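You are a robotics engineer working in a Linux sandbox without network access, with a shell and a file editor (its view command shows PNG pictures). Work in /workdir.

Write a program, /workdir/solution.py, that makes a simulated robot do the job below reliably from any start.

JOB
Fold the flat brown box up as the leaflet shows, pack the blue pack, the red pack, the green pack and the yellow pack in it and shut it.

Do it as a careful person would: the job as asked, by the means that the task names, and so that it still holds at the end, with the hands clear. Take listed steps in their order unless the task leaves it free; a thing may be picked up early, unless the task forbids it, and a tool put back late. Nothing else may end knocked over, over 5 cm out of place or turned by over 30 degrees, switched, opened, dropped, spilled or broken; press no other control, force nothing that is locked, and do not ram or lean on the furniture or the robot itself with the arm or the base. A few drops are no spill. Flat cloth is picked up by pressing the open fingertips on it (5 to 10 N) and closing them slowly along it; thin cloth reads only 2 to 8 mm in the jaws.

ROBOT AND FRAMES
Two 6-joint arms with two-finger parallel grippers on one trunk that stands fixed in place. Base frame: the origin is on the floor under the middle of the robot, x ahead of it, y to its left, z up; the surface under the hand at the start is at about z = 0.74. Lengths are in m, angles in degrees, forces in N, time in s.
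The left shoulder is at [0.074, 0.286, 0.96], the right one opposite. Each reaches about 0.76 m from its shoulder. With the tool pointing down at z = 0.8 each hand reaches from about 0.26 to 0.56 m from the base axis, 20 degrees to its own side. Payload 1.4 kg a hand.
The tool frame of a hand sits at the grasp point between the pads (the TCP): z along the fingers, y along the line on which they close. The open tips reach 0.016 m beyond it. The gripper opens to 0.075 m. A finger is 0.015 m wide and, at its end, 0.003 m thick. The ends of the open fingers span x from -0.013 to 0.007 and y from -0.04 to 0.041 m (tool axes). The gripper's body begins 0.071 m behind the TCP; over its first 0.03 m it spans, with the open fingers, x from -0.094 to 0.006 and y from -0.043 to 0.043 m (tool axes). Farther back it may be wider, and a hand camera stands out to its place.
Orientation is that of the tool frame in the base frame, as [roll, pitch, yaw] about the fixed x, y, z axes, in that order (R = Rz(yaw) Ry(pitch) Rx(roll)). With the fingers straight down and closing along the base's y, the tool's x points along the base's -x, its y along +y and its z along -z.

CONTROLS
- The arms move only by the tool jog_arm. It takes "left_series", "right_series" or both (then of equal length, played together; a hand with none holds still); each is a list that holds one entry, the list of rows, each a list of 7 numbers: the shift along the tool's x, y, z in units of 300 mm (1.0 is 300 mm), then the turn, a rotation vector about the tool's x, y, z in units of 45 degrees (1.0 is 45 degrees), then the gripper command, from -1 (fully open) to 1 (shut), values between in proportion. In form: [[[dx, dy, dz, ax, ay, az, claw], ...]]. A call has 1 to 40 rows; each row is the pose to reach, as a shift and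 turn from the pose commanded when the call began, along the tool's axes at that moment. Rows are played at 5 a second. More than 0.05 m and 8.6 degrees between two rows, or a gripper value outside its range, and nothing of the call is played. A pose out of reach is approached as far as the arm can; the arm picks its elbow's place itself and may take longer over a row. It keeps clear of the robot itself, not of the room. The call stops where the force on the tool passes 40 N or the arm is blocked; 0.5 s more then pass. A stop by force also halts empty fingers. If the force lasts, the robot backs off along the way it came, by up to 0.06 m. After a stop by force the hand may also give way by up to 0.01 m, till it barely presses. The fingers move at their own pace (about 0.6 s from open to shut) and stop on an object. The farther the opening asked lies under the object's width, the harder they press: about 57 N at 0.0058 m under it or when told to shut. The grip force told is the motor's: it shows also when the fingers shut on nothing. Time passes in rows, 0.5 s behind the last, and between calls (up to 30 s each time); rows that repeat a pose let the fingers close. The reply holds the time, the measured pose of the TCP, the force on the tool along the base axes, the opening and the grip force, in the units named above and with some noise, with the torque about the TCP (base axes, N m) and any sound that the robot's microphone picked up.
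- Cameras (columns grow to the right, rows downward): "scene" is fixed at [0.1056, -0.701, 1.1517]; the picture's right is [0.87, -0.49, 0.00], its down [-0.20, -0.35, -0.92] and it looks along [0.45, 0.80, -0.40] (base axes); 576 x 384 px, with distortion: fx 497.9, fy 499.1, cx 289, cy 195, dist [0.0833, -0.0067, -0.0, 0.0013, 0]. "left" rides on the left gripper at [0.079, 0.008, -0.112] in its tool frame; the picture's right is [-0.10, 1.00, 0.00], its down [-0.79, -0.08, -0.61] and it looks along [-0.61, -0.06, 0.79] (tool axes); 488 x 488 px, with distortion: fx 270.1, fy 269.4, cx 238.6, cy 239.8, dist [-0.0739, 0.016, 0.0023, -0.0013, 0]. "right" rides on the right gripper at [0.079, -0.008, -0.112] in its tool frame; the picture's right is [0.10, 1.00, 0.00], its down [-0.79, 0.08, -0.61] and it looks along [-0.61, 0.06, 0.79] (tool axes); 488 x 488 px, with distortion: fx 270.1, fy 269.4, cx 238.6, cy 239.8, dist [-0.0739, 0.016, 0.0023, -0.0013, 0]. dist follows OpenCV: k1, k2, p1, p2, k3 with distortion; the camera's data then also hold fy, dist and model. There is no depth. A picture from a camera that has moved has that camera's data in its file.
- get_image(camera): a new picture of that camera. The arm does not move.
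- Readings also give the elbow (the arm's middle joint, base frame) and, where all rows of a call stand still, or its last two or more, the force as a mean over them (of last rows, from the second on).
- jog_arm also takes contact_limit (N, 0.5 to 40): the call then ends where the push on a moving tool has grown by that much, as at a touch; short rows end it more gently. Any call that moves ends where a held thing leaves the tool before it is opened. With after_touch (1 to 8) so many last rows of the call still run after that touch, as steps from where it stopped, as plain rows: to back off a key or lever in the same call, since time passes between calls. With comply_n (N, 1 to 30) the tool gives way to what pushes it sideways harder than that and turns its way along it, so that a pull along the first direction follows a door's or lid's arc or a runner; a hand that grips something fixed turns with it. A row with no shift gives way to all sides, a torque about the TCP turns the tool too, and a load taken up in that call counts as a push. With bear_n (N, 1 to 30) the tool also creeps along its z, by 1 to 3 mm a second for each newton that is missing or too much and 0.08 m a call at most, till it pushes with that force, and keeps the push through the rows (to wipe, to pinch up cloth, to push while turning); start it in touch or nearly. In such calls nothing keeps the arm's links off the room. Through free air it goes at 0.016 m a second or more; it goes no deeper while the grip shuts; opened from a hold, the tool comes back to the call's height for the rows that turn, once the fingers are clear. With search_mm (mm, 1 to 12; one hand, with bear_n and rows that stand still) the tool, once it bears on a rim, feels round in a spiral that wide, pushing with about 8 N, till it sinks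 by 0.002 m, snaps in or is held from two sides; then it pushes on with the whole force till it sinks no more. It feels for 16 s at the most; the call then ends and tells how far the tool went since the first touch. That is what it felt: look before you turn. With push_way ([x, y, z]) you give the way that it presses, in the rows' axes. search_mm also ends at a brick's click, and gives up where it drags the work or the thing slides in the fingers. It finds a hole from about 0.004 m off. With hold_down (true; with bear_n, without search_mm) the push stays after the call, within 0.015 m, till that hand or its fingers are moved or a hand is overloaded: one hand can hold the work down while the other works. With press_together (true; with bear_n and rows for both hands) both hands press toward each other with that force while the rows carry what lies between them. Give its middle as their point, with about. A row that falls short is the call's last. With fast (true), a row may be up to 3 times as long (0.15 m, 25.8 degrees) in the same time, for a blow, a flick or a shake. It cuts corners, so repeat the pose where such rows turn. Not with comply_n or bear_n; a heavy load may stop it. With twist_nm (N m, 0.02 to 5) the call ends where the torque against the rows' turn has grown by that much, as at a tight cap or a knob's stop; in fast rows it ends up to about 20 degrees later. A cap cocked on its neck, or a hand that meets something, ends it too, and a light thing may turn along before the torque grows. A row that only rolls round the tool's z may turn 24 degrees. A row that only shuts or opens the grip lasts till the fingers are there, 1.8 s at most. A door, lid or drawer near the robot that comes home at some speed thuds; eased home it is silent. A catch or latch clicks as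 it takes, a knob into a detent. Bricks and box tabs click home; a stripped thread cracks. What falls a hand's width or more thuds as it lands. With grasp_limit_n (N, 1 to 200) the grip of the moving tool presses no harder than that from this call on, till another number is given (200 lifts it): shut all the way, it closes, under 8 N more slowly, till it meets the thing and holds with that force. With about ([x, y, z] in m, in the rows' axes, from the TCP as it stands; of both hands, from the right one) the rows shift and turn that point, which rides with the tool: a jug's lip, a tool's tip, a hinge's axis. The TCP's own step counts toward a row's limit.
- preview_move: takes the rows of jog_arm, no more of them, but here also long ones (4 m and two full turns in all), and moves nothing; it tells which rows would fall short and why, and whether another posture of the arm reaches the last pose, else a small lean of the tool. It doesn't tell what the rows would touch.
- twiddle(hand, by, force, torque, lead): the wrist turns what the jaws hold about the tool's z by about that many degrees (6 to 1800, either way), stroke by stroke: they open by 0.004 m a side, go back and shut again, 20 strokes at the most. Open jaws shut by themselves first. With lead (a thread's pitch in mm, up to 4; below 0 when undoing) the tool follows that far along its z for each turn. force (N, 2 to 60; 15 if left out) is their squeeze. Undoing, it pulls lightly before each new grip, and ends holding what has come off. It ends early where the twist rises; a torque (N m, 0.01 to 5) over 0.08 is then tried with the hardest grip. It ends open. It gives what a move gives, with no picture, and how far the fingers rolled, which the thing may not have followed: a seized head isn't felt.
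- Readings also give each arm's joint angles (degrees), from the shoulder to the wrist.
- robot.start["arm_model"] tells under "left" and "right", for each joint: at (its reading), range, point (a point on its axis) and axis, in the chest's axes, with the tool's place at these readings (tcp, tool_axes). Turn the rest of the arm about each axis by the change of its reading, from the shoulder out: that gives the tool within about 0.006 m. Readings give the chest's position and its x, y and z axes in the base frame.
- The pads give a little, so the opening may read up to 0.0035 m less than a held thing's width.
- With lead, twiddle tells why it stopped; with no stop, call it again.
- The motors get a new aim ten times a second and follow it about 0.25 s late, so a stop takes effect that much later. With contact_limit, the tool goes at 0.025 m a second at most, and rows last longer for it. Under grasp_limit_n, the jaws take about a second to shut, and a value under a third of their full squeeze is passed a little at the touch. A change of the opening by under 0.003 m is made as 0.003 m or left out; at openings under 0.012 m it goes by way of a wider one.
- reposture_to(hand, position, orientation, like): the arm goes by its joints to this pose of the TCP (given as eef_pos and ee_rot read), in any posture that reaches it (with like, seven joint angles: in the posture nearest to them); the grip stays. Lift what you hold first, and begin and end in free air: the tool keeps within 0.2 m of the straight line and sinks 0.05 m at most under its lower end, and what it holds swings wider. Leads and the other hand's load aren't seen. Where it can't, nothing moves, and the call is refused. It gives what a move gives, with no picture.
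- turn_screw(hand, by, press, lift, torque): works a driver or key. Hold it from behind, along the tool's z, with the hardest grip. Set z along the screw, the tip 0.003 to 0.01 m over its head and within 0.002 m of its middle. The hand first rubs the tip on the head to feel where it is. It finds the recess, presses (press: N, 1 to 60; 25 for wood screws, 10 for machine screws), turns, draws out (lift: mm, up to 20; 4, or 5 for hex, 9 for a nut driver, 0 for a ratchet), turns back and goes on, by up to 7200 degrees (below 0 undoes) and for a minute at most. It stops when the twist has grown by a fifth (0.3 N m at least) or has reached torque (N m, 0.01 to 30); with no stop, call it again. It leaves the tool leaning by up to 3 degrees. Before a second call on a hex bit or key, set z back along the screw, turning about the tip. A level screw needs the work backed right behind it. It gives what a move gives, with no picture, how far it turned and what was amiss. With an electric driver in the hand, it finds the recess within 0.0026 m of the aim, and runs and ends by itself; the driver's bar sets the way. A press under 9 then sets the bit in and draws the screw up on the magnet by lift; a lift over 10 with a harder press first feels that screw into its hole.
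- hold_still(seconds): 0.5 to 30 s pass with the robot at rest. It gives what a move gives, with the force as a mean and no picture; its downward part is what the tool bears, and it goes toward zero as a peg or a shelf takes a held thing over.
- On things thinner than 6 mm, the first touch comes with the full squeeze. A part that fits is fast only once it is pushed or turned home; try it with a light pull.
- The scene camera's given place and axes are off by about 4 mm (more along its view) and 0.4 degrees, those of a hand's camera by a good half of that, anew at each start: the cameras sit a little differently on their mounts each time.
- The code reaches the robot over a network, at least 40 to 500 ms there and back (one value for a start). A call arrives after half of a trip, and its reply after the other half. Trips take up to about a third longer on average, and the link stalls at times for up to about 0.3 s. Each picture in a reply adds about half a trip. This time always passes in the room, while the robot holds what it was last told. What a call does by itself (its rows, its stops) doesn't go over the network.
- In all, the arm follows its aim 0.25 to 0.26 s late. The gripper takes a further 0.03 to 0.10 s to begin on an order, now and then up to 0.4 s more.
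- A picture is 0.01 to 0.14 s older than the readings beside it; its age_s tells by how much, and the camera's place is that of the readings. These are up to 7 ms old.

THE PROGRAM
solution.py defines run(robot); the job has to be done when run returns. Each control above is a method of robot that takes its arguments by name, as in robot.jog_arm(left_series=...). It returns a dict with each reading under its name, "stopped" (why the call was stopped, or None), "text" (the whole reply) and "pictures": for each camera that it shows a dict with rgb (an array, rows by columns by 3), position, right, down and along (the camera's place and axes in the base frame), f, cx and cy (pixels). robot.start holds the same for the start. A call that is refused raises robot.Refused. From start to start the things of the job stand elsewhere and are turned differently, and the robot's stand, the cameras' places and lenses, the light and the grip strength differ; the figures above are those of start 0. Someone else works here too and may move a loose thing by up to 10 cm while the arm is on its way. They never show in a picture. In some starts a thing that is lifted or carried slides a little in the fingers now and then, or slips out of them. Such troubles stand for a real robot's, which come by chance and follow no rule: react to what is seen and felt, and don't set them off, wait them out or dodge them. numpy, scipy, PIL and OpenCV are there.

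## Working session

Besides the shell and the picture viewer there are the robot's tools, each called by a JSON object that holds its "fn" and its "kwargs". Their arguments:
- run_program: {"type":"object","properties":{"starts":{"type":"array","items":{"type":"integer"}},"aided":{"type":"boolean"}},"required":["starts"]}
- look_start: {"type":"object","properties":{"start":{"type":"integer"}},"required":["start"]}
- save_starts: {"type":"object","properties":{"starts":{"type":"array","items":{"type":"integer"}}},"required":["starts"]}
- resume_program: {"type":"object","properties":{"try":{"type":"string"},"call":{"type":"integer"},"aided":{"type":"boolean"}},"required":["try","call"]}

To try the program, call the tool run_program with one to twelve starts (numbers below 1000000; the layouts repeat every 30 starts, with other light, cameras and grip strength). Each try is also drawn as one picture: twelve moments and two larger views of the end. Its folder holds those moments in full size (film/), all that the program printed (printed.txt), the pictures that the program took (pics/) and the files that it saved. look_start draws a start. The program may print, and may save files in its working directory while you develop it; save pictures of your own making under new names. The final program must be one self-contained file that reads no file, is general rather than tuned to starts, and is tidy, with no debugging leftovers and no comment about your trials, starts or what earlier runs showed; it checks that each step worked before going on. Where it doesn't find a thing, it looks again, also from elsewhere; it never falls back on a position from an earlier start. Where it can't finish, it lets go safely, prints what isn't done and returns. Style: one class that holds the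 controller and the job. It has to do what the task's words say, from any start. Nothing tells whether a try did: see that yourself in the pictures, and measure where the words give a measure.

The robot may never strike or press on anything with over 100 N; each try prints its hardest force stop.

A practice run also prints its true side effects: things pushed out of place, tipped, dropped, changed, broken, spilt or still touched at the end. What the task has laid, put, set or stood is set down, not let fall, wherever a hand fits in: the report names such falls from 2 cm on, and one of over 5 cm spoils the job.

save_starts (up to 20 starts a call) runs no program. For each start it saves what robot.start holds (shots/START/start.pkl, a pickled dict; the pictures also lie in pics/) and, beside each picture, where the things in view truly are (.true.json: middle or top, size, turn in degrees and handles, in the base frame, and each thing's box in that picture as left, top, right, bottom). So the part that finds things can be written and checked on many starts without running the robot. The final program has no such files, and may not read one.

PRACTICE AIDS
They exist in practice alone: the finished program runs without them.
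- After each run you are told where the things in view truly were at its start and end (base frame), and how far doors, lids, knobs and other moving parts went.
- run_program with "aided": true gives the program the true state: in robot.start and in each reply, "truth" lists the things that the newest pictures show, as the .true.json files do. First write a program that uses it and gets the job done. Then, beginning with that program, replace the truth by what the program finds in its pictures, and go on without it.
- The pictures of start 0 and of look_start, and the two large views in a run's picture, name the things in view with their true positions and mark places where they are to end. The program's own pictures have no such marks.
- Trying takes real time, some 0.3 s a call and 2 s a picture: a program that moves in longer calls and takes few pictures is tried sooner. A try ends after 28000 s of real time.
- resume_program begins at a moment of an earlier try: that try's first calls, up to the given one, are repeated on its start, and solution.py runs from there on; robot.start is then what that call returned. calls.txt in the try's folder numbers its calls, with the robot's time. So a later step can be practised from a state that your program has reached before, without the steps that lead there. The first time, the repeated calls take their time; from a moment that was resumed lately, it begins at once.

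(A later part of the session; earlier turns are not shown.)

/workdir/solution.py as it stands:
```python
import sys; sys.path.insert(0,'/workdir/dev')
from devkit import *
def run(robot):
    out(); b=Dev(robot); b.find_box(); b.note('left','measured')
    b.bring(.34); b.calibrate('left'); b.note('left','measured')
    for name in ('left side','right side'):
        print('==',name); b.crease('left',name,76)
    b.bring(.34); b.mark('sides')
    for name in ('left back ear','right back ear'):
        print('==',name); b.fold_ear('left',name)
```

```bash
cd /workdir; ls; wc -l dev/*.py solution.py; cat dev/core.py
```

```text
dev
o
pics
runs
shots
solution.py
start0
v
   12 dev/an1.py
   13 dev/an2.py
   14 dev/an3.py
   12 dev/an4.py
   12 dev/an5.py
    9 dev/an6.py
   16 dev/cal1.py
   36 dev/cal2.py
   42 dev/cal3.py
  808 dev/core.py
   71 dev/devkit.py
   46 dev/flat.py
  161 dev/lib.py
   15 dev/mont.py
   53 dev/shape.py
   14 dev/t1.py
    8 dev/tr.py
   10 solution.py
 1352 total
"""Fold a flat mailer box, put four packs in it and shut its lid."""
import cv2
import numpy as np
from scipy.ndimage import map_coordinates
from scipy.spatial.transform import Rotation

HANDS = ('left', 'right')
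TABLE = 0.74
CARD = 0.003
X, Y, Z = np.eye(3)

# The arm: its six moving joints, their stiffness (N m / rad), friction lag and play.
JOINTS = [0, 1, 3, 4, 5, 6]
STIFFNESS = np.array([80, 80, 80, 10, 10, 10.])
LAG = np.radians([.3, 1.1, .95, .7, .72, .65])
PLAY = np.radians([.17, .07, .07, .06, .07, .09])
TIP = 0.016
WIDE = 0.075


def mirrored(half):
    return half + [(-x, y) for x, y in reversed(half)]


# The blank, in mm: x across it, y towards the lid, the origin under the floor's middle.
# name: (panel it hangs on, way it points from its crease, the crease's distance, outline)
PANELS = {
    'floor': (None, None, None, mirrored([(96.5, -74), (96.5, 74)])),
    'front wall': ('floor', -Y, 74, mirrored([(96.5, -119), (96.5, -74)])),
    'wall top': ('front wall', -Y, 119, mirrored([(96, -126), (96, -119)])),
    'inner wall': ('wall top', -Y, 126, mirrored([(90.6, -167.3), (93.5, -126)])),
    'back wall': ('floor', Y, 74, mirrored([(96.5, 74), (96.5, 119)])),
    'lid': ('back wall', Y, 119, mirrored([(92, 119), (92, 257)])),
    'lid flap': ('lid', Y, 257, mirrored([(87, 257), (75.7, 293.6)])),
}
for _side, _sign in (('left', -1), ('right', 1)):
    for _name, _parent, _way, _crease, _outline in (
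            ('side', 'floor', _sign * X, 96.5,
             [(96.5, -70.7), (141.3, -70.7), (141.3, 70.7), (96.5, 70.7)]),
            ('front ear', _side + ' side', -Y, 70.7,
             [(99.5, -70.7), (99.5, -128), (129.5, -128), (139.3, -108.3), (139.3, -70.7)]),
            ('back ear', _side + ' side', Y, 70.7,
             [(99.5, 70.7), (139.3, 70.7), (139.3, 103.4), (129.5, 123.3), (99.5, 123.3)]),
            ('lid wing', 'lid', _sign * X, 92,
             [(92, 125), (102, 129), (111, 137), (120, 149), (128.8, 166), (128.8, 236), (92, 250.5)])):
        PANELS[_side + ' ' + _name] = (
            _parent, _way, _crease, [(_sign * x, y) for x, y in _outline][::_sign])
TABS = [[(a, -170.3), (b, -170.3), (b, -167), (a, -167)] for a, b in ((37, 70), (-70, -37))]
FLAPS = list(PANELS)[1:]

# For flaps that are creased while they lie flat: their length (m), and places along the crease (mm).
LENGTH = {'lid flap': .0366, 'inner wall': .0413}
SPOTS = {'lid flap': (0, -30, 30), 'inner wall': (0, -15, 15)}
for _side in HANDS:
    LENGTH.update({_side + ' side': .0448, _side + ' lid wing': .0368})
    SPOTS.update({_side + ' side': (0, -25, 25, -50, 50), _side + ' lid wing': (200, 185, 215)})

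# An ear's sweeps: the angle up to which each is used, where one fingertip stands and the path of
# the other (mm outwards and endwards on the floor).
SWEEPS = ((28, (41, 107), ((116, 108), (95, 108), (76, 104), (64, 91))),
          (62, (31, 76), ((89, 109), (70, 96), (60, 78), (62, 62), (68, 52))),
          (180, (18, 62), ((67, 97), (59, 78), (60, 62), (68, 50), (81, 42))))

# What is estimated from the pictures, as places in one vector.
MOUNT = {'scene': slice(0, 6), 'left': slice(6, 12), 'right': slice(12, 18)}
OFFSET = {'left': slice(18, 24), 'right': slice(24, 30)}
SHIFT = {'left': slice(30, 33), 'right': slice(33, 36)}
BOX = slice(36, 39)
FOLD = {name: 39 + i for i, name in enumerate(FLAPS)}
SIZE = 39 + len(FLAPS)


class Trouble(Exception):
    """A step can't be done as planned."""


def sin(degrees):
    return np.sin(np.radians(degrees))


def cos(degrees):
    return np.cos(np.radians(degrees))


def unit(v):
    return v / np.linalg.norm(v, axis=-1, keepdims=True)


def rotation(vector):
    return cv2.Rodrigues(np.asarray(vector, float))[0]


def turn(axis, degrees):
    return rotation(axis * np.radians(degrees))


def rotation_vector(matrix):
    return Rotation.from_matrix(matrix).as_rotvec()


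def tool_axes(along, across):
    """The tool's axes for fingers that point along one way and close along another."""
    z = unit(along)
    y = unit(across - z * (across @ z))
    return np.c_[np.cross(y, z), y, z]


def project(picture, eye, points):
    """Pixels at which a camera with the pose eye sees points."""
    seen = (points - eye[0]) @ eye[1]
    flat = np.clip(seen[..., :2] / np.maximum(seen[..., 2:], .005), -2, 2)
    x, y = flat[..., 0], flat[..., 1]
    k1, k2, p1, p2, _ = picture['dist']
    r2 = np.minimum(x * x + y * y, 3)
    gain = 1 + k1 * r2 + k2 * r2 * r2
    return np.stack([picture['f'] * (x * gain + 2 * p1 * x * y + p2 * (r2 + 2 * x * x)) + picture['cx'],
                     picture['fy'] * (y * gain + p1 * (r2 + 2 * y * y) + 2 * p2 * x * y) + picture['cy']], -1)


def sample(image, pixels, outside=0.):
    return map_coordinates(image, [pixels[..., 1], pixels[..., 0]], order=1, cval=outside)


def rim_points(outline, spacing=.005):
    """Points along an outline given in mm, with the outward normal at each."""
    corners = np.c_[np.array(outline) / 1000, np.full(len(outline), CARD / 2)]
    points, normals = [], []
    for a, b in zip(corners, np.roll(corners, -1, 0)):
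        count = max(1, round(np.linalg.norm(b - a) / spacing))
        points += [a + (b - a) * (i + .5) / count for i in range(count)]
        normals += [np.cross(unit(b - a), Z)] * count
    return np.array(points), np.array(normals)


RIMS = [(name, *rim_points(panel[3])) for name, panel in PANELS.items()]
RIMS += [('inner wall', *rim_points(tab)) for tab in TABS]


class BoxPacker:
    def __init__(self, robot):
        self.robot = robot
        self.reading = robot.start
        chest = np.array(robot.start['chest position'])
        self.arm, self.sent, self.aim, self.joints, self.lag = {}, {}, {}, {}, {}
        for hand in HANDS:
            model = robot.start['arm_model'][hand]
            axes = Rotation.from_matrix(np.array(model['tool_axes']).T).as_matrix()
            self.arm[hand] = dict(
                zero=np.radians(model['at'])[JOINTS], range=np.radians(model['range'])[JOINTS],
                points=np.array(model['point'])[JOINTS] + chest, axes=unit(np.array(model['axis'])[JOINTS]),
                tip=np.array(model['tcp']) + chest + TIP * axes[:, 2], tool=axes)
        self.state = np.zeros(SIZE)
        spread = np.zeros(BOX.start)
        spread[MOUNT['scene']] = [.004, .004, .007, .008, .008, .008]
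        for hand in HANDS:
            spread[MOUNT[hand]] = [.0025] * 3 + [.005] * 3
            spread[OFFSET[hand]] = [.015, .02, .02, .045, .03, .03]
            spread[SHIFT[hand]] = [.012, .006, .006]
            self.joints[hand] = self.read_joints(hand)
            self.lag[hand] = np.zeros(6)
            self.sent[hand] = self.joints[hand]
            self.aim[hand] = (WIDE, np.zeros(6))
        self.doubt = np.diag(spread ** 2)
        self.bent = set()

    def call(self, control, **arguments):
        reply = getattr(self.robot, control)(**arguments)
        if 'left_eef_pos' in reply:
            self.reading = reply
        return reply

    # ---------------------------------------------------------------- kinematics

    def chain(self, hand, joints):
        """Fingertip place, tool axes, Jacobian and joint places of the ideal arm."""
        arm = self.arm[hand]
        spin, move, points, axes = np.eye(3), np.zeros(3), [], []
        for point, axis, angle in zip(arm['points'], arm['axes'], joints - arm['zero']):
            points.append(spin @ point + move)
            axes.append(spin @ axis)
            spin = spin @ rotation(axis * angle)
            move = points[-1] - spin @ point
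        tip, points, axes = spin @ arm['tip'] + move, np.array(points), np.array(axes)
        return tip, spin @ arm['tool'], np.r_[np.cross(axes, tip - points).T, axes.T], points

    def solve(self, hand, tip, axes, joints):
        """Joint angles of the ideal arm for a pose, or None where it is out of reach."""
        weight = np.array([1, 1, 1, .2, .2, .2])
        for _ in range(25):
            place, tool, jacobian, _ = self.chain(hand, joints)
            error = np.r_[tip - place, rotation_vector(axes @ tool.T)] * weight
            if np.abs(error).max() < 2e-5:
                return joints
            jacobian = jacobian * weight[:, None]
            step = np.linalg.solve(jacobian.T @ jacobian + 1e-5 * np.eye(6), jacobian.T @ error)
            joints = joints + step * min(1, .5 / np.abs(step).max())
        return None

    def read_joints(self, hand):
        axes = Rotation.from_euler('xyz', self.reading[hand + '_ee_rot'], degrees=True).as_matrix()
        rough = np.radians(self.reading[hand + '_joint angles'])[JOINTS]
        fine = self.solve(hand, np.array(self.reading[hand + '_eef_pos']) + TIP * axes[:, 2], axes, rough)
        return rough if fine is None else fine

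    def pose(self, hand, joints=None):
        """Where the fingertips truly are at these joint readings (the present ones if left out)."""
        if joints is None:
            joints = self.read_joints(hand) - PLAY * self.lag[hand] / LAG
        tip, axes, _, _ = self.chain(hand, joints + self.state[OFFSET[hand]])
        return tip + self.state[SHIFT[hand]], axes

    def posture(self, hand, tip, axes, near=None, margin=0.):
        """Joint readings at which the fingertips truly take a pose, or None."""
        offset, limits = self.state[OFFSET[hand]], self.arm[hand]['range']
        if near is None:
            away = tip - .18 * axes[:, 2] - self.arm[hand]['points'][0]
            near = np.r_[-np.arctan2(away[1], away[0]), np.radians([40, 90, 45, 90, 0])]
            tool = self.chain(hand, near + offset)[1]
            left_over = rotation_vector(tool.T @ axes)
            near[5] = -2 * np.arctan2(*Rotation.from_rotvec(left_over).as_quat()[2:]) * (
                self.arm[hand]['axes'][5] @ -self.arm[hand]['tool'][:, 2])
        joints = self.solve(hand, tip - self.state[SHIFT[hand]], axes, near + offset)
        if joints is None:
            return None
        joints = (joints - offset + np.pi) % (2 * np.pi) - np.pi
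        return joints if min(np.minimum(joints - limits[:, 0], limits[:, 1] - joints)) > margin else None

    def opening(self, hand):
        return self.reading[hand + '_opening']

    def force(self, hand):
        return np.array(self.reading.get(hand + '_mean force', self.reading[hand + '_contact_force']))

    # ---------------------------------------------------------------- motion

    def plan(self, hand, ways, counts):
        """Joint readings, openings and loads along straight lines through waypoints.

        A waypoint is (tip, axes, opening, load); None keeps a part as it is. The load is the
        force that the hand is to exert, or that force with its torque about the fingertips.
        """
        joints, steps = self.joints[hand], []
        for (a, b), count in zip(zip(ways, ways[1:]), counts):
            swing = rotation_vector(a[1].T @ b[1])
            for part in np.arange(1, count + 1) / count:
                joints = self.posture(hand, a[0] + (b[0] - a[0]) * part, a[1] @ rotation(swing * part), joints)
                if joints is None:
                    raise Trouble('the %s hand does not reach %s' % (hand, b[0].round(3)))
                steps.append((joints, b[2], a[3] + (b[3] - a[3]) * part))
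        return steps

    def move(self, left=None, right=None, step=.02, degrees=5, hold=0, **options):
        ways = {}
        for hand, given in zip(HANDS, (left, right)):
            if given is not None:
                ways[hand] = [(*self.pose(hand, self.joints[hand]), *self.aim[hand])]
                for way in given if isinstance(given, list) else [given]:
                    way = [old if new is None else new for old, new in zip(ways[hand][-1], (*way, None, None, None))]
                    ways[hand].append((*way[:3], np.r_[way[3], 0, 0, 0][:6]))
        counts = np.ceil(np.max([[max(np.linalg.norm(b[0] - a[0]) / step, np.linalg.norm(b[3] - a[3]) / 4, .1,
                                      np.degrees(np.linalg.norm(rotation_vector(a[1].T @ b[1]))) / degrees)
                                  for a, b in zip(way, way[1:])] for way in ways.values()], 0)).astype(int)
        return self.play({hand: self.plan(hand, way, counts) for hand, way in ways.items()}, hold, **options)

    def play(self, steps, hold=0, **options):
        """Command the steps, each led by what friction and the load take away from it."""
        orders = {}
        for hand, path in steps.items():
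            orders[hand] = [(self.sent[hand], None)]
            for joints, opening, load in path + path[-1:] * hold:
                self.lag[hand] = np.clip(self.lag[hand] + 6 * (joints - self.joints[hand]), -LAG, LAG)
                self.joints[hand], self.aim[hand] = joints, (opening, load)
                bend = self.chain(hand, joints)[2].T @ load / STIFFNESS
                limits = self.arm[hand]['range']
                order = joints + self.lag[hand] * (1 + PLAY / LAG) + bend
                orders[hand].append((np.clip(order, limits[:, 0] + .01, limits[:, 1] - .01), opening))
        rows = {hand: [] for hand in orders}
        longest = 2.5 if options.get('fast') else 1
        for i in range(1, len(next(iter(orders.values())))):
            parts = 1
            for hand, order in orders.items():
                a, b = self.grasp_point(hand, order[i - 1][0]), self.grasp_point(hand, order[i][0])
                parts = max(parts, np.linalg.norm(b[0] - a[0]) / .045 / longest,
                            np.linalg.norm(rotation_vector(a[1].T @ b[1])) / .138 / longest)
            for hand, order in orders.items():
                rows[hand] += [(order[i - 1][0] + (order[i][0] - order[i - 1][0]) * part, order[i][1])
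                               for part in np.arange(1, np.ceil(parts) + 1) / np.ceil(parts)]
        for first in range(0, len(next(iter(rows.values()))), 40):
            series = {}
            for hand in rows:
                origin, axes = self.grasp_point(hand, self.sent[hand])
                series[hand + '_series'] = [[]]
                for self.sent[hand], opening in rows[hand][first:first + 40]:
                    place, tool = self.grasp_point(hand, self.sent[hand])
                    series[hand + '_series'][0].append(
                        np.r_[(place - origin) @ axes / .3, rotation_vector(axes.T @ tool) / (np.pi / 4),
                              np.clip(1 - 2 * opening / WIDE, -1, 1)].tolist())
            reply = self.call('jog_arm', **series, **options)
            if reply['stopped'] or 'out of reach' in reply['text']:
                for hand in rows:
< truncated lines 329-575 >
... shape = np.zeros((2 * half + 1,) * 2, 'f4')
                for name, points, _ in RIMS:
                    rays = points @ frames[name][0].T + frames[name][1] - place
                    cast = place + rays * (TABLE + CARD - place[2]) / np.minimum(rays[:, 2:], -.02) - centre
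                    cv2.fillPoly(shape, [np.round(cast[:, :2] / cell + half).astype('i4')], 1)
                score = score + cv2.matchTemplate(seen, shape, cv2.TM_CCORR)
            _, best, _, corner = cv2.minMaxLoc(score)
            trial[BOX][:2] += (np.array(corner) - int(radius / cell)) * cell
            found.append((best, trial))
        self.state = max(found, key=lambda entry: entry[0])[1]

    def sight_fingertips(self, hand, views):
        """Correct a hand camera's mount by where the open fingertips show in its pictures."""
        def expected(state):
            tip, axes = self.pose(hand, views[0]['joints'] - views[0]['play'])
            tips = tip + np.array([[.006, -.0396, 0], [.006, .0396, 0]]) @ axes.T
            return project(views[0], self.eye(views[0], state), tips)

        grid, seen = np.mgrid[-24:24:.25, -24:24:.25][::-1].transpose(1, 2, 0), []
        for view in views:
            image, tips = cv2.GaussianBlur(view['rgb'].astype('f4').max(2), (0, 0), .6), []
            for guess in expected(self.state):
                patch = sample(image, guess + grid)
                light, dark = np.median(patch[:30]), np.percentile(patch[-20:], 10)
                parts = cv2.connectedComponents((patch < (light + dark) / 2).astype('u1'))[1]
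                finger = parts == np.bincount(parts[-1], minlength=2)[1:].argmax() + 1
                top = finger.any(1).argmax()
                if top > 0 and light > 2 * dark:
                    tips.append(guess + [grid[top:top + 12][finger[top:top + 12], 0].mean(), grid[top, 0, 1]])
            if len(tips) == 2:
                seen.append(tips)
        if len(seen) > 2:
            slopes = np.zeros((4, BOX.start))
            for i in range(SIZE)[MOUNT[hand]]:
                slopes[:, i] = (expected(self.state + np.eye(SIZE)[i] * 1e-5) - expected(self.state)).ravel() * 1e5
            gain = self.doubt @ slopes.T @ np.linalg.inv(slopes @ self.doubt @ slopes.T + .5 * np.eye(4))
            self.state[:BOX.start] += gain @ (np.median(seen, 0) - expected(self.state)).ravel()
            self.doubt -= gain @ slopes @ self.doubt

    def look(self, hand, target, distance=.26, rolls=(0, 40, -40, 80, -80), tilts=(0, 12, 24, 36)):
        """Bring a hand's camera over a point and take a picture."""
        away = unit((target - self.arm[hand]['points'][0]) * [1, 1, 0])
        for tilt in tilts:
            for roll in rolls:
                axes = turn(np.cross(away, Z), tilt) @ turn(Z, roll) @ tool_axes(-Z, np.cross(Z, away))
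                tip = target - axes @ (distance * np.array([-.36, 0, .93]) + [.079, 0, -.128])
                if tip[0] > .29 and self.posture(hand, tip, axes, margin=.06) is not None:
                    self.swing(hand, tip, axes, WIDE, hold=2)
                    return self.view(hand)
        raise Trouble('the %s hand cannot look at %s' % (hand, target.round(3)))

    def park(self, hand):
        side = 1 if hand == 'left' else -1
        self.swing(hand, np.array([.33, .4 * side, .94]), tool_axes(-Z + .2 * X, Y), WIDE)

    def survey(self, hand, names=(), here=True):
        """Measure the box from where the hand stands; failing that, from above and further off."""
        if here and self.measure([self.view(hand), self.view('scene')], names):
            return
        views = []
        for spot, radius, angle in (((0, 30), .03, 12), ((0, -40), .12, 30), ((0, 100), .15, 60)):
            views.append(self.look(hand, self.at(*spot), .3))
            both = views + [self.view('scene')]
            self.search(both, radius, range(-angle, angle + 1, 3))
            if self.measure(both, names):
                return
        raise Trouble('the box is not to be seen')

    def calibrate(self, hand):
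        """Learn how far an arm's readings and its camera are off, by the box seen from several sides."""
        views = [self.look(hand, self.at(*spot), distance, (roll, roll * .6, 0)) for spot, distance, roll in (
            ((0, -40), .3, 0), ((50, -70), .21, -70), ((-50, 50), .21, 70), ((0, 90), .26, 0))]
        self.sight_fingertips(hand, views)
        views.append(self.view('scene'))
        for radius, angle in ((.02, 6), (.15, 45), (.25, 180)):
            self.search(views, radius, range(-angle, angle + 1, 3))
            if self.measure(views, learn=True):
                return
        raise Trouble('the box is not to be seen')

    # ---------------------------------------------------------------- creasing a flap that lies flat

    def straddle(self, site, inside, tilt, width=WIDE, lift=0., opening=None, press=0., share=1., pull=0.):
        """A waypoint for a hand that stands across a crease.

        Its inner fingertip is on the panel, inside from the crease, and bears the press (with
        share 1; both tips alike with 0). The outer tip is width away, raised by the tilt.
        """
        crease, outward, flip, lean = site
        across = cos(tilt) * outward + sin(tilt) * Z
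        axes = turn(across, lean) @ tool_axes(sin(tilt) * outward - cos(tilt) * Z, flip * across)
        inner = crease - inside * outward + Z * (CARD + lift + .005 * abs(sin(lean)))
        force = -press * Z - pull * outward
        return (inner + across * width / 2, axes, width if opening is None else opening,
                np.r_[force, np.cross(-across * width / 2 * share, force)])

    def site(self, hand, name):
        """Where and how a hand can stand across a flap's crease, and how far it can tilt there."""
        _, way, crease, _ = PANELS[name]
        for tilt in (36, 30, 24):
            for lean in (0, 10, -10, 20, -20):
                for place in SPOTS[name]:
                    for flip in (1, -1):
                        spot = way * crease + np.abs(np.cross(way, Z)) * place
                        site = self.at(*spot), self.way(way), flip, lean
                        ways = [self.straddle(site, .02, -3, lift=.06), self.straddle(site, .02, tilt)]
                        if all(self.posture(hand, *way[:2], margin=.12) is not None for way in ways):
                            return site, tilt
        raise Trouble('the %s hand does not reach the %s' % (hand, name))

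    def land(self, hand, site, inside, height, press):
        """Set the open hand down across a crease; gives the waypoints that end the way."""
        first = min(inside, .03)
        self.move(**{hand: [self.straddle(site, first, -3, lift=lift) for lift in (height, height - .005, .022)] + [
            self.straddle(site, inside, -3, lift=lift) for lift in (.014, .01)]}, step=.012)
        return [self.straddle(site, inside, -3, lift=lift) for lift in (.006, .004, .002, 0)] + [
            self.straddle(site, inside, -3, press=press, share=0)]

    def pinch(self, hand, name, squeeze=16, press=29, pull=3):
        """Press the fingers on a flap's edge and on the panel inside it, and tilt the edge up."""
        site, most = self.site(hand, name)
        reach, rise = LENGTH[name] * cos(self.fold(name)), LENGTH[name] * sin(self.fold(name))
        inside = .068 - reach
        ways = self.land(hand, site, inside, rise + .025, press)
        ways += [self.straddle(site, inside, -3, .066, 0, .04, press, .5)] * 4
        ways += [self.straddle(site, inside, tilt, .066 - tilt * .0003, 0, 0, press, 1, min(pull, tilt / 2))
                 for tilt in np.linspace(3, most, 7)]
        self.move(**{hand: ways}, hold=5, degrees=7, grasp_limit_n=squeeze)
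        self.note(hand, 'top')
        width = self.opening(hand)
        self.move(**{hand: [self.straddle(site, inside, most, width, 0, WIDE, press - 4)] * 3 + [
            self.straddle(site, inside, most / 2, press=10), self.straddle(site, inside, 5),
            self.straddle(site, inside, 0, lift=.06)]}, hold=1)

    def flatten(self, hand, name, press=27):
        """Fold a raised flap right over, so that it stays upright when let go."""
        site, _ = self.site(hand, name)
        inside = min(.069 - LENGTH[name] * cos(self.fold(name)), LENGTH[name] + .008)
        last = inside - .026
        ways = self.land(hand, site, inside, .06, press)
        ways += [self.straddle(site, inside, 24, width, press=press, pull=3) for width in np.linspace(WIDE, last, 11)]
        self.move(**{hand: ways}, hold=2, grasp_limit_n=25)
        self.note(hand, 'closed')
        for tilt in (16, 8, 2):
            self.move(**{hand: self.straddle(site, inside, tilt, last, press=press, share=.3, pull=4)}, hold=3)
            self.note(hand, 'flat')
        ways = [self.straddle(site, inside, 24, width, press=20) for width in (last, .035, .05, .065, WIDE)]
        self.move(**{hand: ways + [self.straddle(site, inside, 10, press=10), self.straddle(site, inside, 0),
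                                   self.straddle(site, inside, 0, lift=.06)]}, hold=1)

    def crease(self, hand, name, goal):
        self.swing(hand, *self.straddle(self.site(hand, name)[0], .024, 0, lift=.07)[:3])
        flattened = 0
        self.bent |= {name} | {flap for flap in FLAPS if PANELS[flap][0] == name}
        for _ in range(9):
            if self.fold(name) < 48:
                self.pinch(hand, name)
            else:
                self.flatten(hand, name)
                flattened += 1
            self.survey(hand, [name])
            self.note(hand, 'measured')
            if self.fold(name) > goal or flattened > 1:
                return
        raise Trouble('the %s does not stay up' % name)

    # ---------------------------------------------------------------- ears

    def sweep(self, hand, name, press=22):
        """Stand on the card with one fingertip and swing an ear round with the other."""
        side, (_, end, _, _) = PANELS[name][0], PANELS[name]
        outward = PANELS[side][1]
        anchor, path = next(sweep[1:] for sweep in SWEEPS if self.fold(name) < sweep[0])
        anchor = self.at(*(outward * anchor[0] + end * anchor[1] + Z * 3))

        def waypoint(point, lift=0., load=0.):
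            span = self.at(*(outward * point[0] + end * point[1] + Z * 8.5)) - anchor
            width = min(np.linalg.norm(span), WIDE)
            along = np.cross(np.cross(unit(span), Z), unit(span))
            axes = tool_axes(-along, span * np.cross(outward, end)[2] * -1)
            return (anchor + unit(span) * width / 2 + Z * lift, axes, width,
                    np.r_[-load * Z, np.cross(-unit(span) * width / 2, -load * Z)])

        self.swing(hand, *waypoint(path[0], .065)[:3])
        self.move(**{hand: [waypoint(path[0], lift) for lift in (.06, .05, .04, .03, .02, .01)]})
        ways = [waypoint(path[0], lift) for lift in (.006, .003, 0)] + [waypoint(path[0], 0, press)]
        for a, b in zip(path, path[1:]):
            ways += [waypoint(point, 0, press) for point in np.linspace(a, b, 4)[1:]]
        self.move(**{hand: ways}, hold=12, grasp_limit_n=14)
        self.note(hand, 'swept')
        ways = [waypoint(point, 0, press) for point in path[:0:-1]]
        self.move(**{hand: ways + [waypoint(path[1]), waypoint(path[1], .06)]})
        self.move(**{hand: (None, None, WIDE)}, hold=3)

    def fold_ear(self, hand, name, goal=80):
        for _ in range(6):
            self.sweep(hand, name)
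            self.survey(hand, [name])
            self.note(hand, 'measured')
            if self.fold(name) > goal:
                return
        raise Trouble('the %s does not stay folded in' % name)

    # ---------------------------------------------------------------- moving the box on the table

    def stance(self, hand, places, along, across, leans=(0, 10, 20, 30)):
        """Tool axes near the wanted ones with which a hand reaches all the places."""
        away = unit((places[0] - self.arm[hand]['points'][0]) * [1, 1, 0])
        for lean in leans:
            for way in across:
                axes = tool_axes(turn(np.cross(away, Z), lean) @ along, way)
                if all(self.posture(hand, place, axes, margin=.1) is not None for place in places):
                    return axes
        raise Trouble('the %s hand does not reach %s' % (hand, places[0].round(3)))

    def rise(self, hand, height=.08):
        tip = self.pose(hand, self.joints[hand])[0]
        self.move(**{hand: [(tip, None, None, np.zeros(3)), (tip + Z * height,)]})

    def drag(self, hand, shift, angle, press=9):
        """Press the open fingertips on the floor and slide the box. It turns only while it slides."""
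        centre = self.at(0, 0, 3)
        spot = unit(self.way(Y) * (self.way(Y) @ Y)) * .025
        detour = np.sqrt(max((angle * .0045) ** 2 - shift @ shift, 0)) / 2
        corners = [centre, centre + shift / 2 + Y * detour * np.sign(.3 - centre[1] - shift[1] / 2), centre + shift]
        away = unit((centre - self.arm[hand]['points'][0]) * [1, 1, 0])
        for lean in (0, 12, 24, 36):
            axes = turn(Z, -angle / 2) @ tool_axes(sin(lean) * away - cos(lean) * Z, np.cross(Z, away))
            ways = [(corner + turn(Z, angle * i / 2) @ spot, turn(Z, angle * i / 2) @ axes)
                    for i, corner in enumerate(corners)]
            if all(self.posture(hand, tip + Z * .07, axes, margin=.1) is not None for tip, axes in ways):
                break
        self.swing(hand, ways[0][0] + Z * .07, ways[0][1], WIDE)
        path = [(ways[0][0] + Z * lift,) for lift in (.06, .012, .006, .002)] + [(*ways[0], None, -press * Z)]
        for a, b in zip(ways, ways[1:]):
            load = press * (.3 * (b[0] - a[0]) / max(np.linalg.norm(b[0] - a[0]), .01) - Z)
            path += [(*a, None, load), (*b, None, load)]
        self.move(**{hand: path}, step=.012, hold=1)
        self.rise(hand, .06)
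        self.state[BOX] += shift[0], shift[1], np.radians(angle)

    def bring(self, y, slack=.02):
        """Slide the box square to the robot, to its place for the work that comes next."""
        for _ in range(7):
            shift = np.array([self.station, y, TABLE]) - self.at(0, 0)
            angle = (90 - np.degrees(self.state[BOX][2])) % 180 - 90
            if abs(shift[0]) < .014 and abs(shift[1]) < slack and abs(angle) < 5:
                return
            self.drag('left', shift, angle)
            self.survey('left', here=False)
            self.note('left', 'measured')
        raise Trouble('the box does not slide into place')

    def find_box(self):
        views = [self.view(camera, picture) for camera, picture in self.robot.start['pictures'].items()]
        self.state[BOX] = .47, .12, 0
        self.search(views, .25, range(0, 360, 4))
        self.park('left')
        self.calibrate('right')
        self.park('right')
        self.calibrate('left')
        self.station = min(self.state[BOX][0], .45)
```

```bash
cd /workdir; cat dev/devkit.py; cat solution.py; cat dev/mont.py; cat o
```

```text
import sys,pickle,os,time,glob,json,copy
from core import *
np.set_printoptions(precision=4,suppress=True,linewidth=200)
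def deg(a): return np.degrees(a).round(1)
def mm(a): return (np.asarray(a)*1e3).round(1)
def short(k): return ''.join(w[0] for w in k.split()).upper() if k!='lid' else 'LID'
class Dev(BoxPacker):
    n=0; truth={}; keep=True; spy=True; shares=None
    def call(self,control,**a):
        r=super().call(control,**a)
        if control!='preview_move': self.n+=1
        if r.get('truth'): self.truth={**self.truth,**{t['name'].replace('flat brown box ',''):dict(t,n=self.n) for t in r['truth']}}
        if control not in('get_image','preview_move'):
            extra=[l for l in r['text'].split('\n') if not l.startswith(('t:','left_','right_','chest','left joints allow','right joints allow'))]
            if extra or r['stopped']: print('  call',self.n,r['stopped'],extra)
        return r
    def view(self,camera,picture=None):
        v=super().view(camera,picture)
        if self.keep: pickle.dump(dict(view={k:x for k,x in v.items() if k not in('card','dark','greyness','colour')},state=self.state,doubt=self.doubt,truth=self.truth,n=self.n),open('view_%03d_%s.pkl'%(self.n,camera),'wb'))
        return v
    def mark(self,tag='',quiet=False):
        d={k:v for k,v in self.__dict__.items() if k!='robot'}; d['reading']={k:v for k,v in self.reading.items() if k not in('pictures','truth')}
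        pickle.dump(d,open('mark_%03d.pkl'%self.n,'wb'))
        if not quiet: print('MARK',self.n,tag,'t',self.reading['t'])
    @classmethod
    def resume(cls,robot,run,n):
        s=cls.__new__(cls); s.__dict__.update(pickle.load(open(glob.glob('/workdir/runs/%s*/mark_%03d.pkl'%(run,n))[0],'rb'))); s.robot=robot; s.__dict__.setdefault('bent',set()); return s
    def angles(self,*cams):
        n=self.n
        for c in cams: self.call('get_image',camera=c)
        T={k:t for k,t in self.truth.items() if t['n']>n or not cams}; b=T.get('flat brown box')
        print('   ',self.n,'true',b and (b['centre'],b['yaw'],b['tilt']),' '.join('%s %.0f'%(short(k),t['now']) for k,t in T.items() if 'now' in t and abs(t['now'])>.5))
    def take_truth(self,pose=True):
        b=self.truth['flat brown box']
        if pose: self.state[BOX]=b['centre'][0],b['centre'][1],np.radians(b['yaw'])
        for k in FLAPS:
            if k in self.truth: self.state[FOLD[k]]=np.radians(self.truth[k]['now'])
    def est(self): print('    est',self.shares,self.state[BOX][:2],deg(self.state[BOX][2]),' '.join('%s %.0f'%(short(k),self.fold(k)) for k in FLAPS if abs(self.fold(k))>.5))
    def local(self,p): R,t=self.frames()['floor']; return mm((p-t)@R)
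    def show(self,h,tag=''):
        p,R=self.pose(h); c,C=self.pose(h,self.joints[h])
        print(tag,self.n,h[0],'tip',self.local(p),'err',mm((p-c)@self.frames()['floor'][0]),'rot',deg(rotation_vector(R@C.T)),'F',self.force(h).round(),'w',mm(self.opening(h)),'N',self.reading[h+'_finger_force'])
    def note(self,h,tag):
        if tag=='shares': self.shares=np.round(h,2); return
        if tag=='measured': self.angles(); self.est(); self.mark(quiet=True); return
        self.show(h,tag)
        if self.spy: self.angles(h)
    def site(self,h,name):
        r=super().site(h,name); self.last_site=(self.local(r[0][0]),r[0][2:],r[1]); return r
    def draw(self,v,name=None):
        im=cv2.resize(v['rgb'][...,::-1],None,fx=2,fy=2,interpolation=cv2.INTER_CUBIC)
        px=self.edges(v,self.eye(v),self.state)[0]
        for p in px: cv2.circle(im,tuple(np.round((p*2+.5)*4).astype(int).tolist()),4,(0,0,255),-1,cv2.LINE_AA,2)
        if name: cv2.imwrite(name,im)
        return im
def offline(s,cls=Dev):
    from tr import start
    class R: pass
    r=R(); r.start=start(s%30); b=cls(r); b.keep=False; return b
def out(): sys.stdout=open('out.txt','w',buffering=1)

def load_view(b,path):
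    d=pickle.load(open(path,'rb')); v=d['view']; keep=b.keep; b.keep=False
    w=BoxPacker.view(b,'scene',v); w.update(v); b.keep=keep
    return w,d
def sheet(ims,cols=2,name='/workdir/v/a.png',scale=1):
    ims=[cv2.resize(i,None,fx=scale,fy=scale,interpolation=cv2.INTER_AREA) for i in ims]
    h=max(i.shape[0] for i in ims); w=max(i.shape[1] for i in ims)
    M=np.zeros((h*((len(ims)+cols-1)//cols),w*min(cols,len(ims)),3),'u1')
    for k,i in enumerate(ims): M[k//cols*h:k//cols*h+i.shape[0],k%cols*w:k%cols*w+i.shape[1]]=i
    cv2.imwrite(name,M)
import sys; sys.path.insert(0,'/workdir/dev')
from devkit import *
def run(robot):
    out(); b=Dev(robot); b.find_box(); b.note('left','measured')
    b.bring(.34); b.calibrate('left'); b.note('left','measured')
    for name in ('left side','right side'):
        print('==',name); b.crease('left',name,76)
    b.bring(.34); b.mark('sides')
    for name in ('left back ear','right back ear'):
        print('==',name); b.fold_ear('left',name)
#!/usr/bin/env python3
"""mont.py RUN pattern [cols] [scale] [slice]: montage of pictures of a run into v/a.png"""
import sys,glob,cv2,numpy as np,os
run=sorted(glob.glob('/workdir/runs/*'))[-1] if sys.argv[1]=='-' else glob.glob('/workdir/runs/%s*'%sys.argv[1])[0]
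f=sorted(sum([glob.glob(run+'/'+p) for p in sys.argv[2].split(',')],[]))
cols=int(sys.argv[3]) if len(sys.argv)>3 else 4; sc=float(sys.argv[4]) if len(sys.argv)>4 else 1
if len(sys.argv)>5: f=eval('f[%s]'%sys.argv[5])
ims=[]
for x in f:
    im=cv2.imread(x); im=cv2.resize(im,None,fx=sc,fy=sc,interpolation=cv2.INTER_AREA if sc<1 else cv2.INTER_CUBIC)
    cv2.putText(im,os.path.basename(x)[:-4],(4,16),0,.5,(0,255,255),1); ims.append(im)
h=max(i.shape[0] for i in ims); w=max(i.shape[1] for i in ims)
M=np.zeros((h*((len(ims)+cols-1)//cols),w*min(cols,len(ims)),3),'u1')
for k,i in enumerate(ims): M[k//cols*h:k//cols*h+i.shape[0],k%cols*w:k%cols*w+i.shape[1]]=i
cv2.imwrite('/workdir/v/a.png',M); print(run,len(ims),M.shape)
#!/bin/bash
cat $(ls -d /workdir/runs/* | tail -1)/out.txt; cat $(ls -d /workdir/runs/* | tail -1)/printed.txt | tail -20
```

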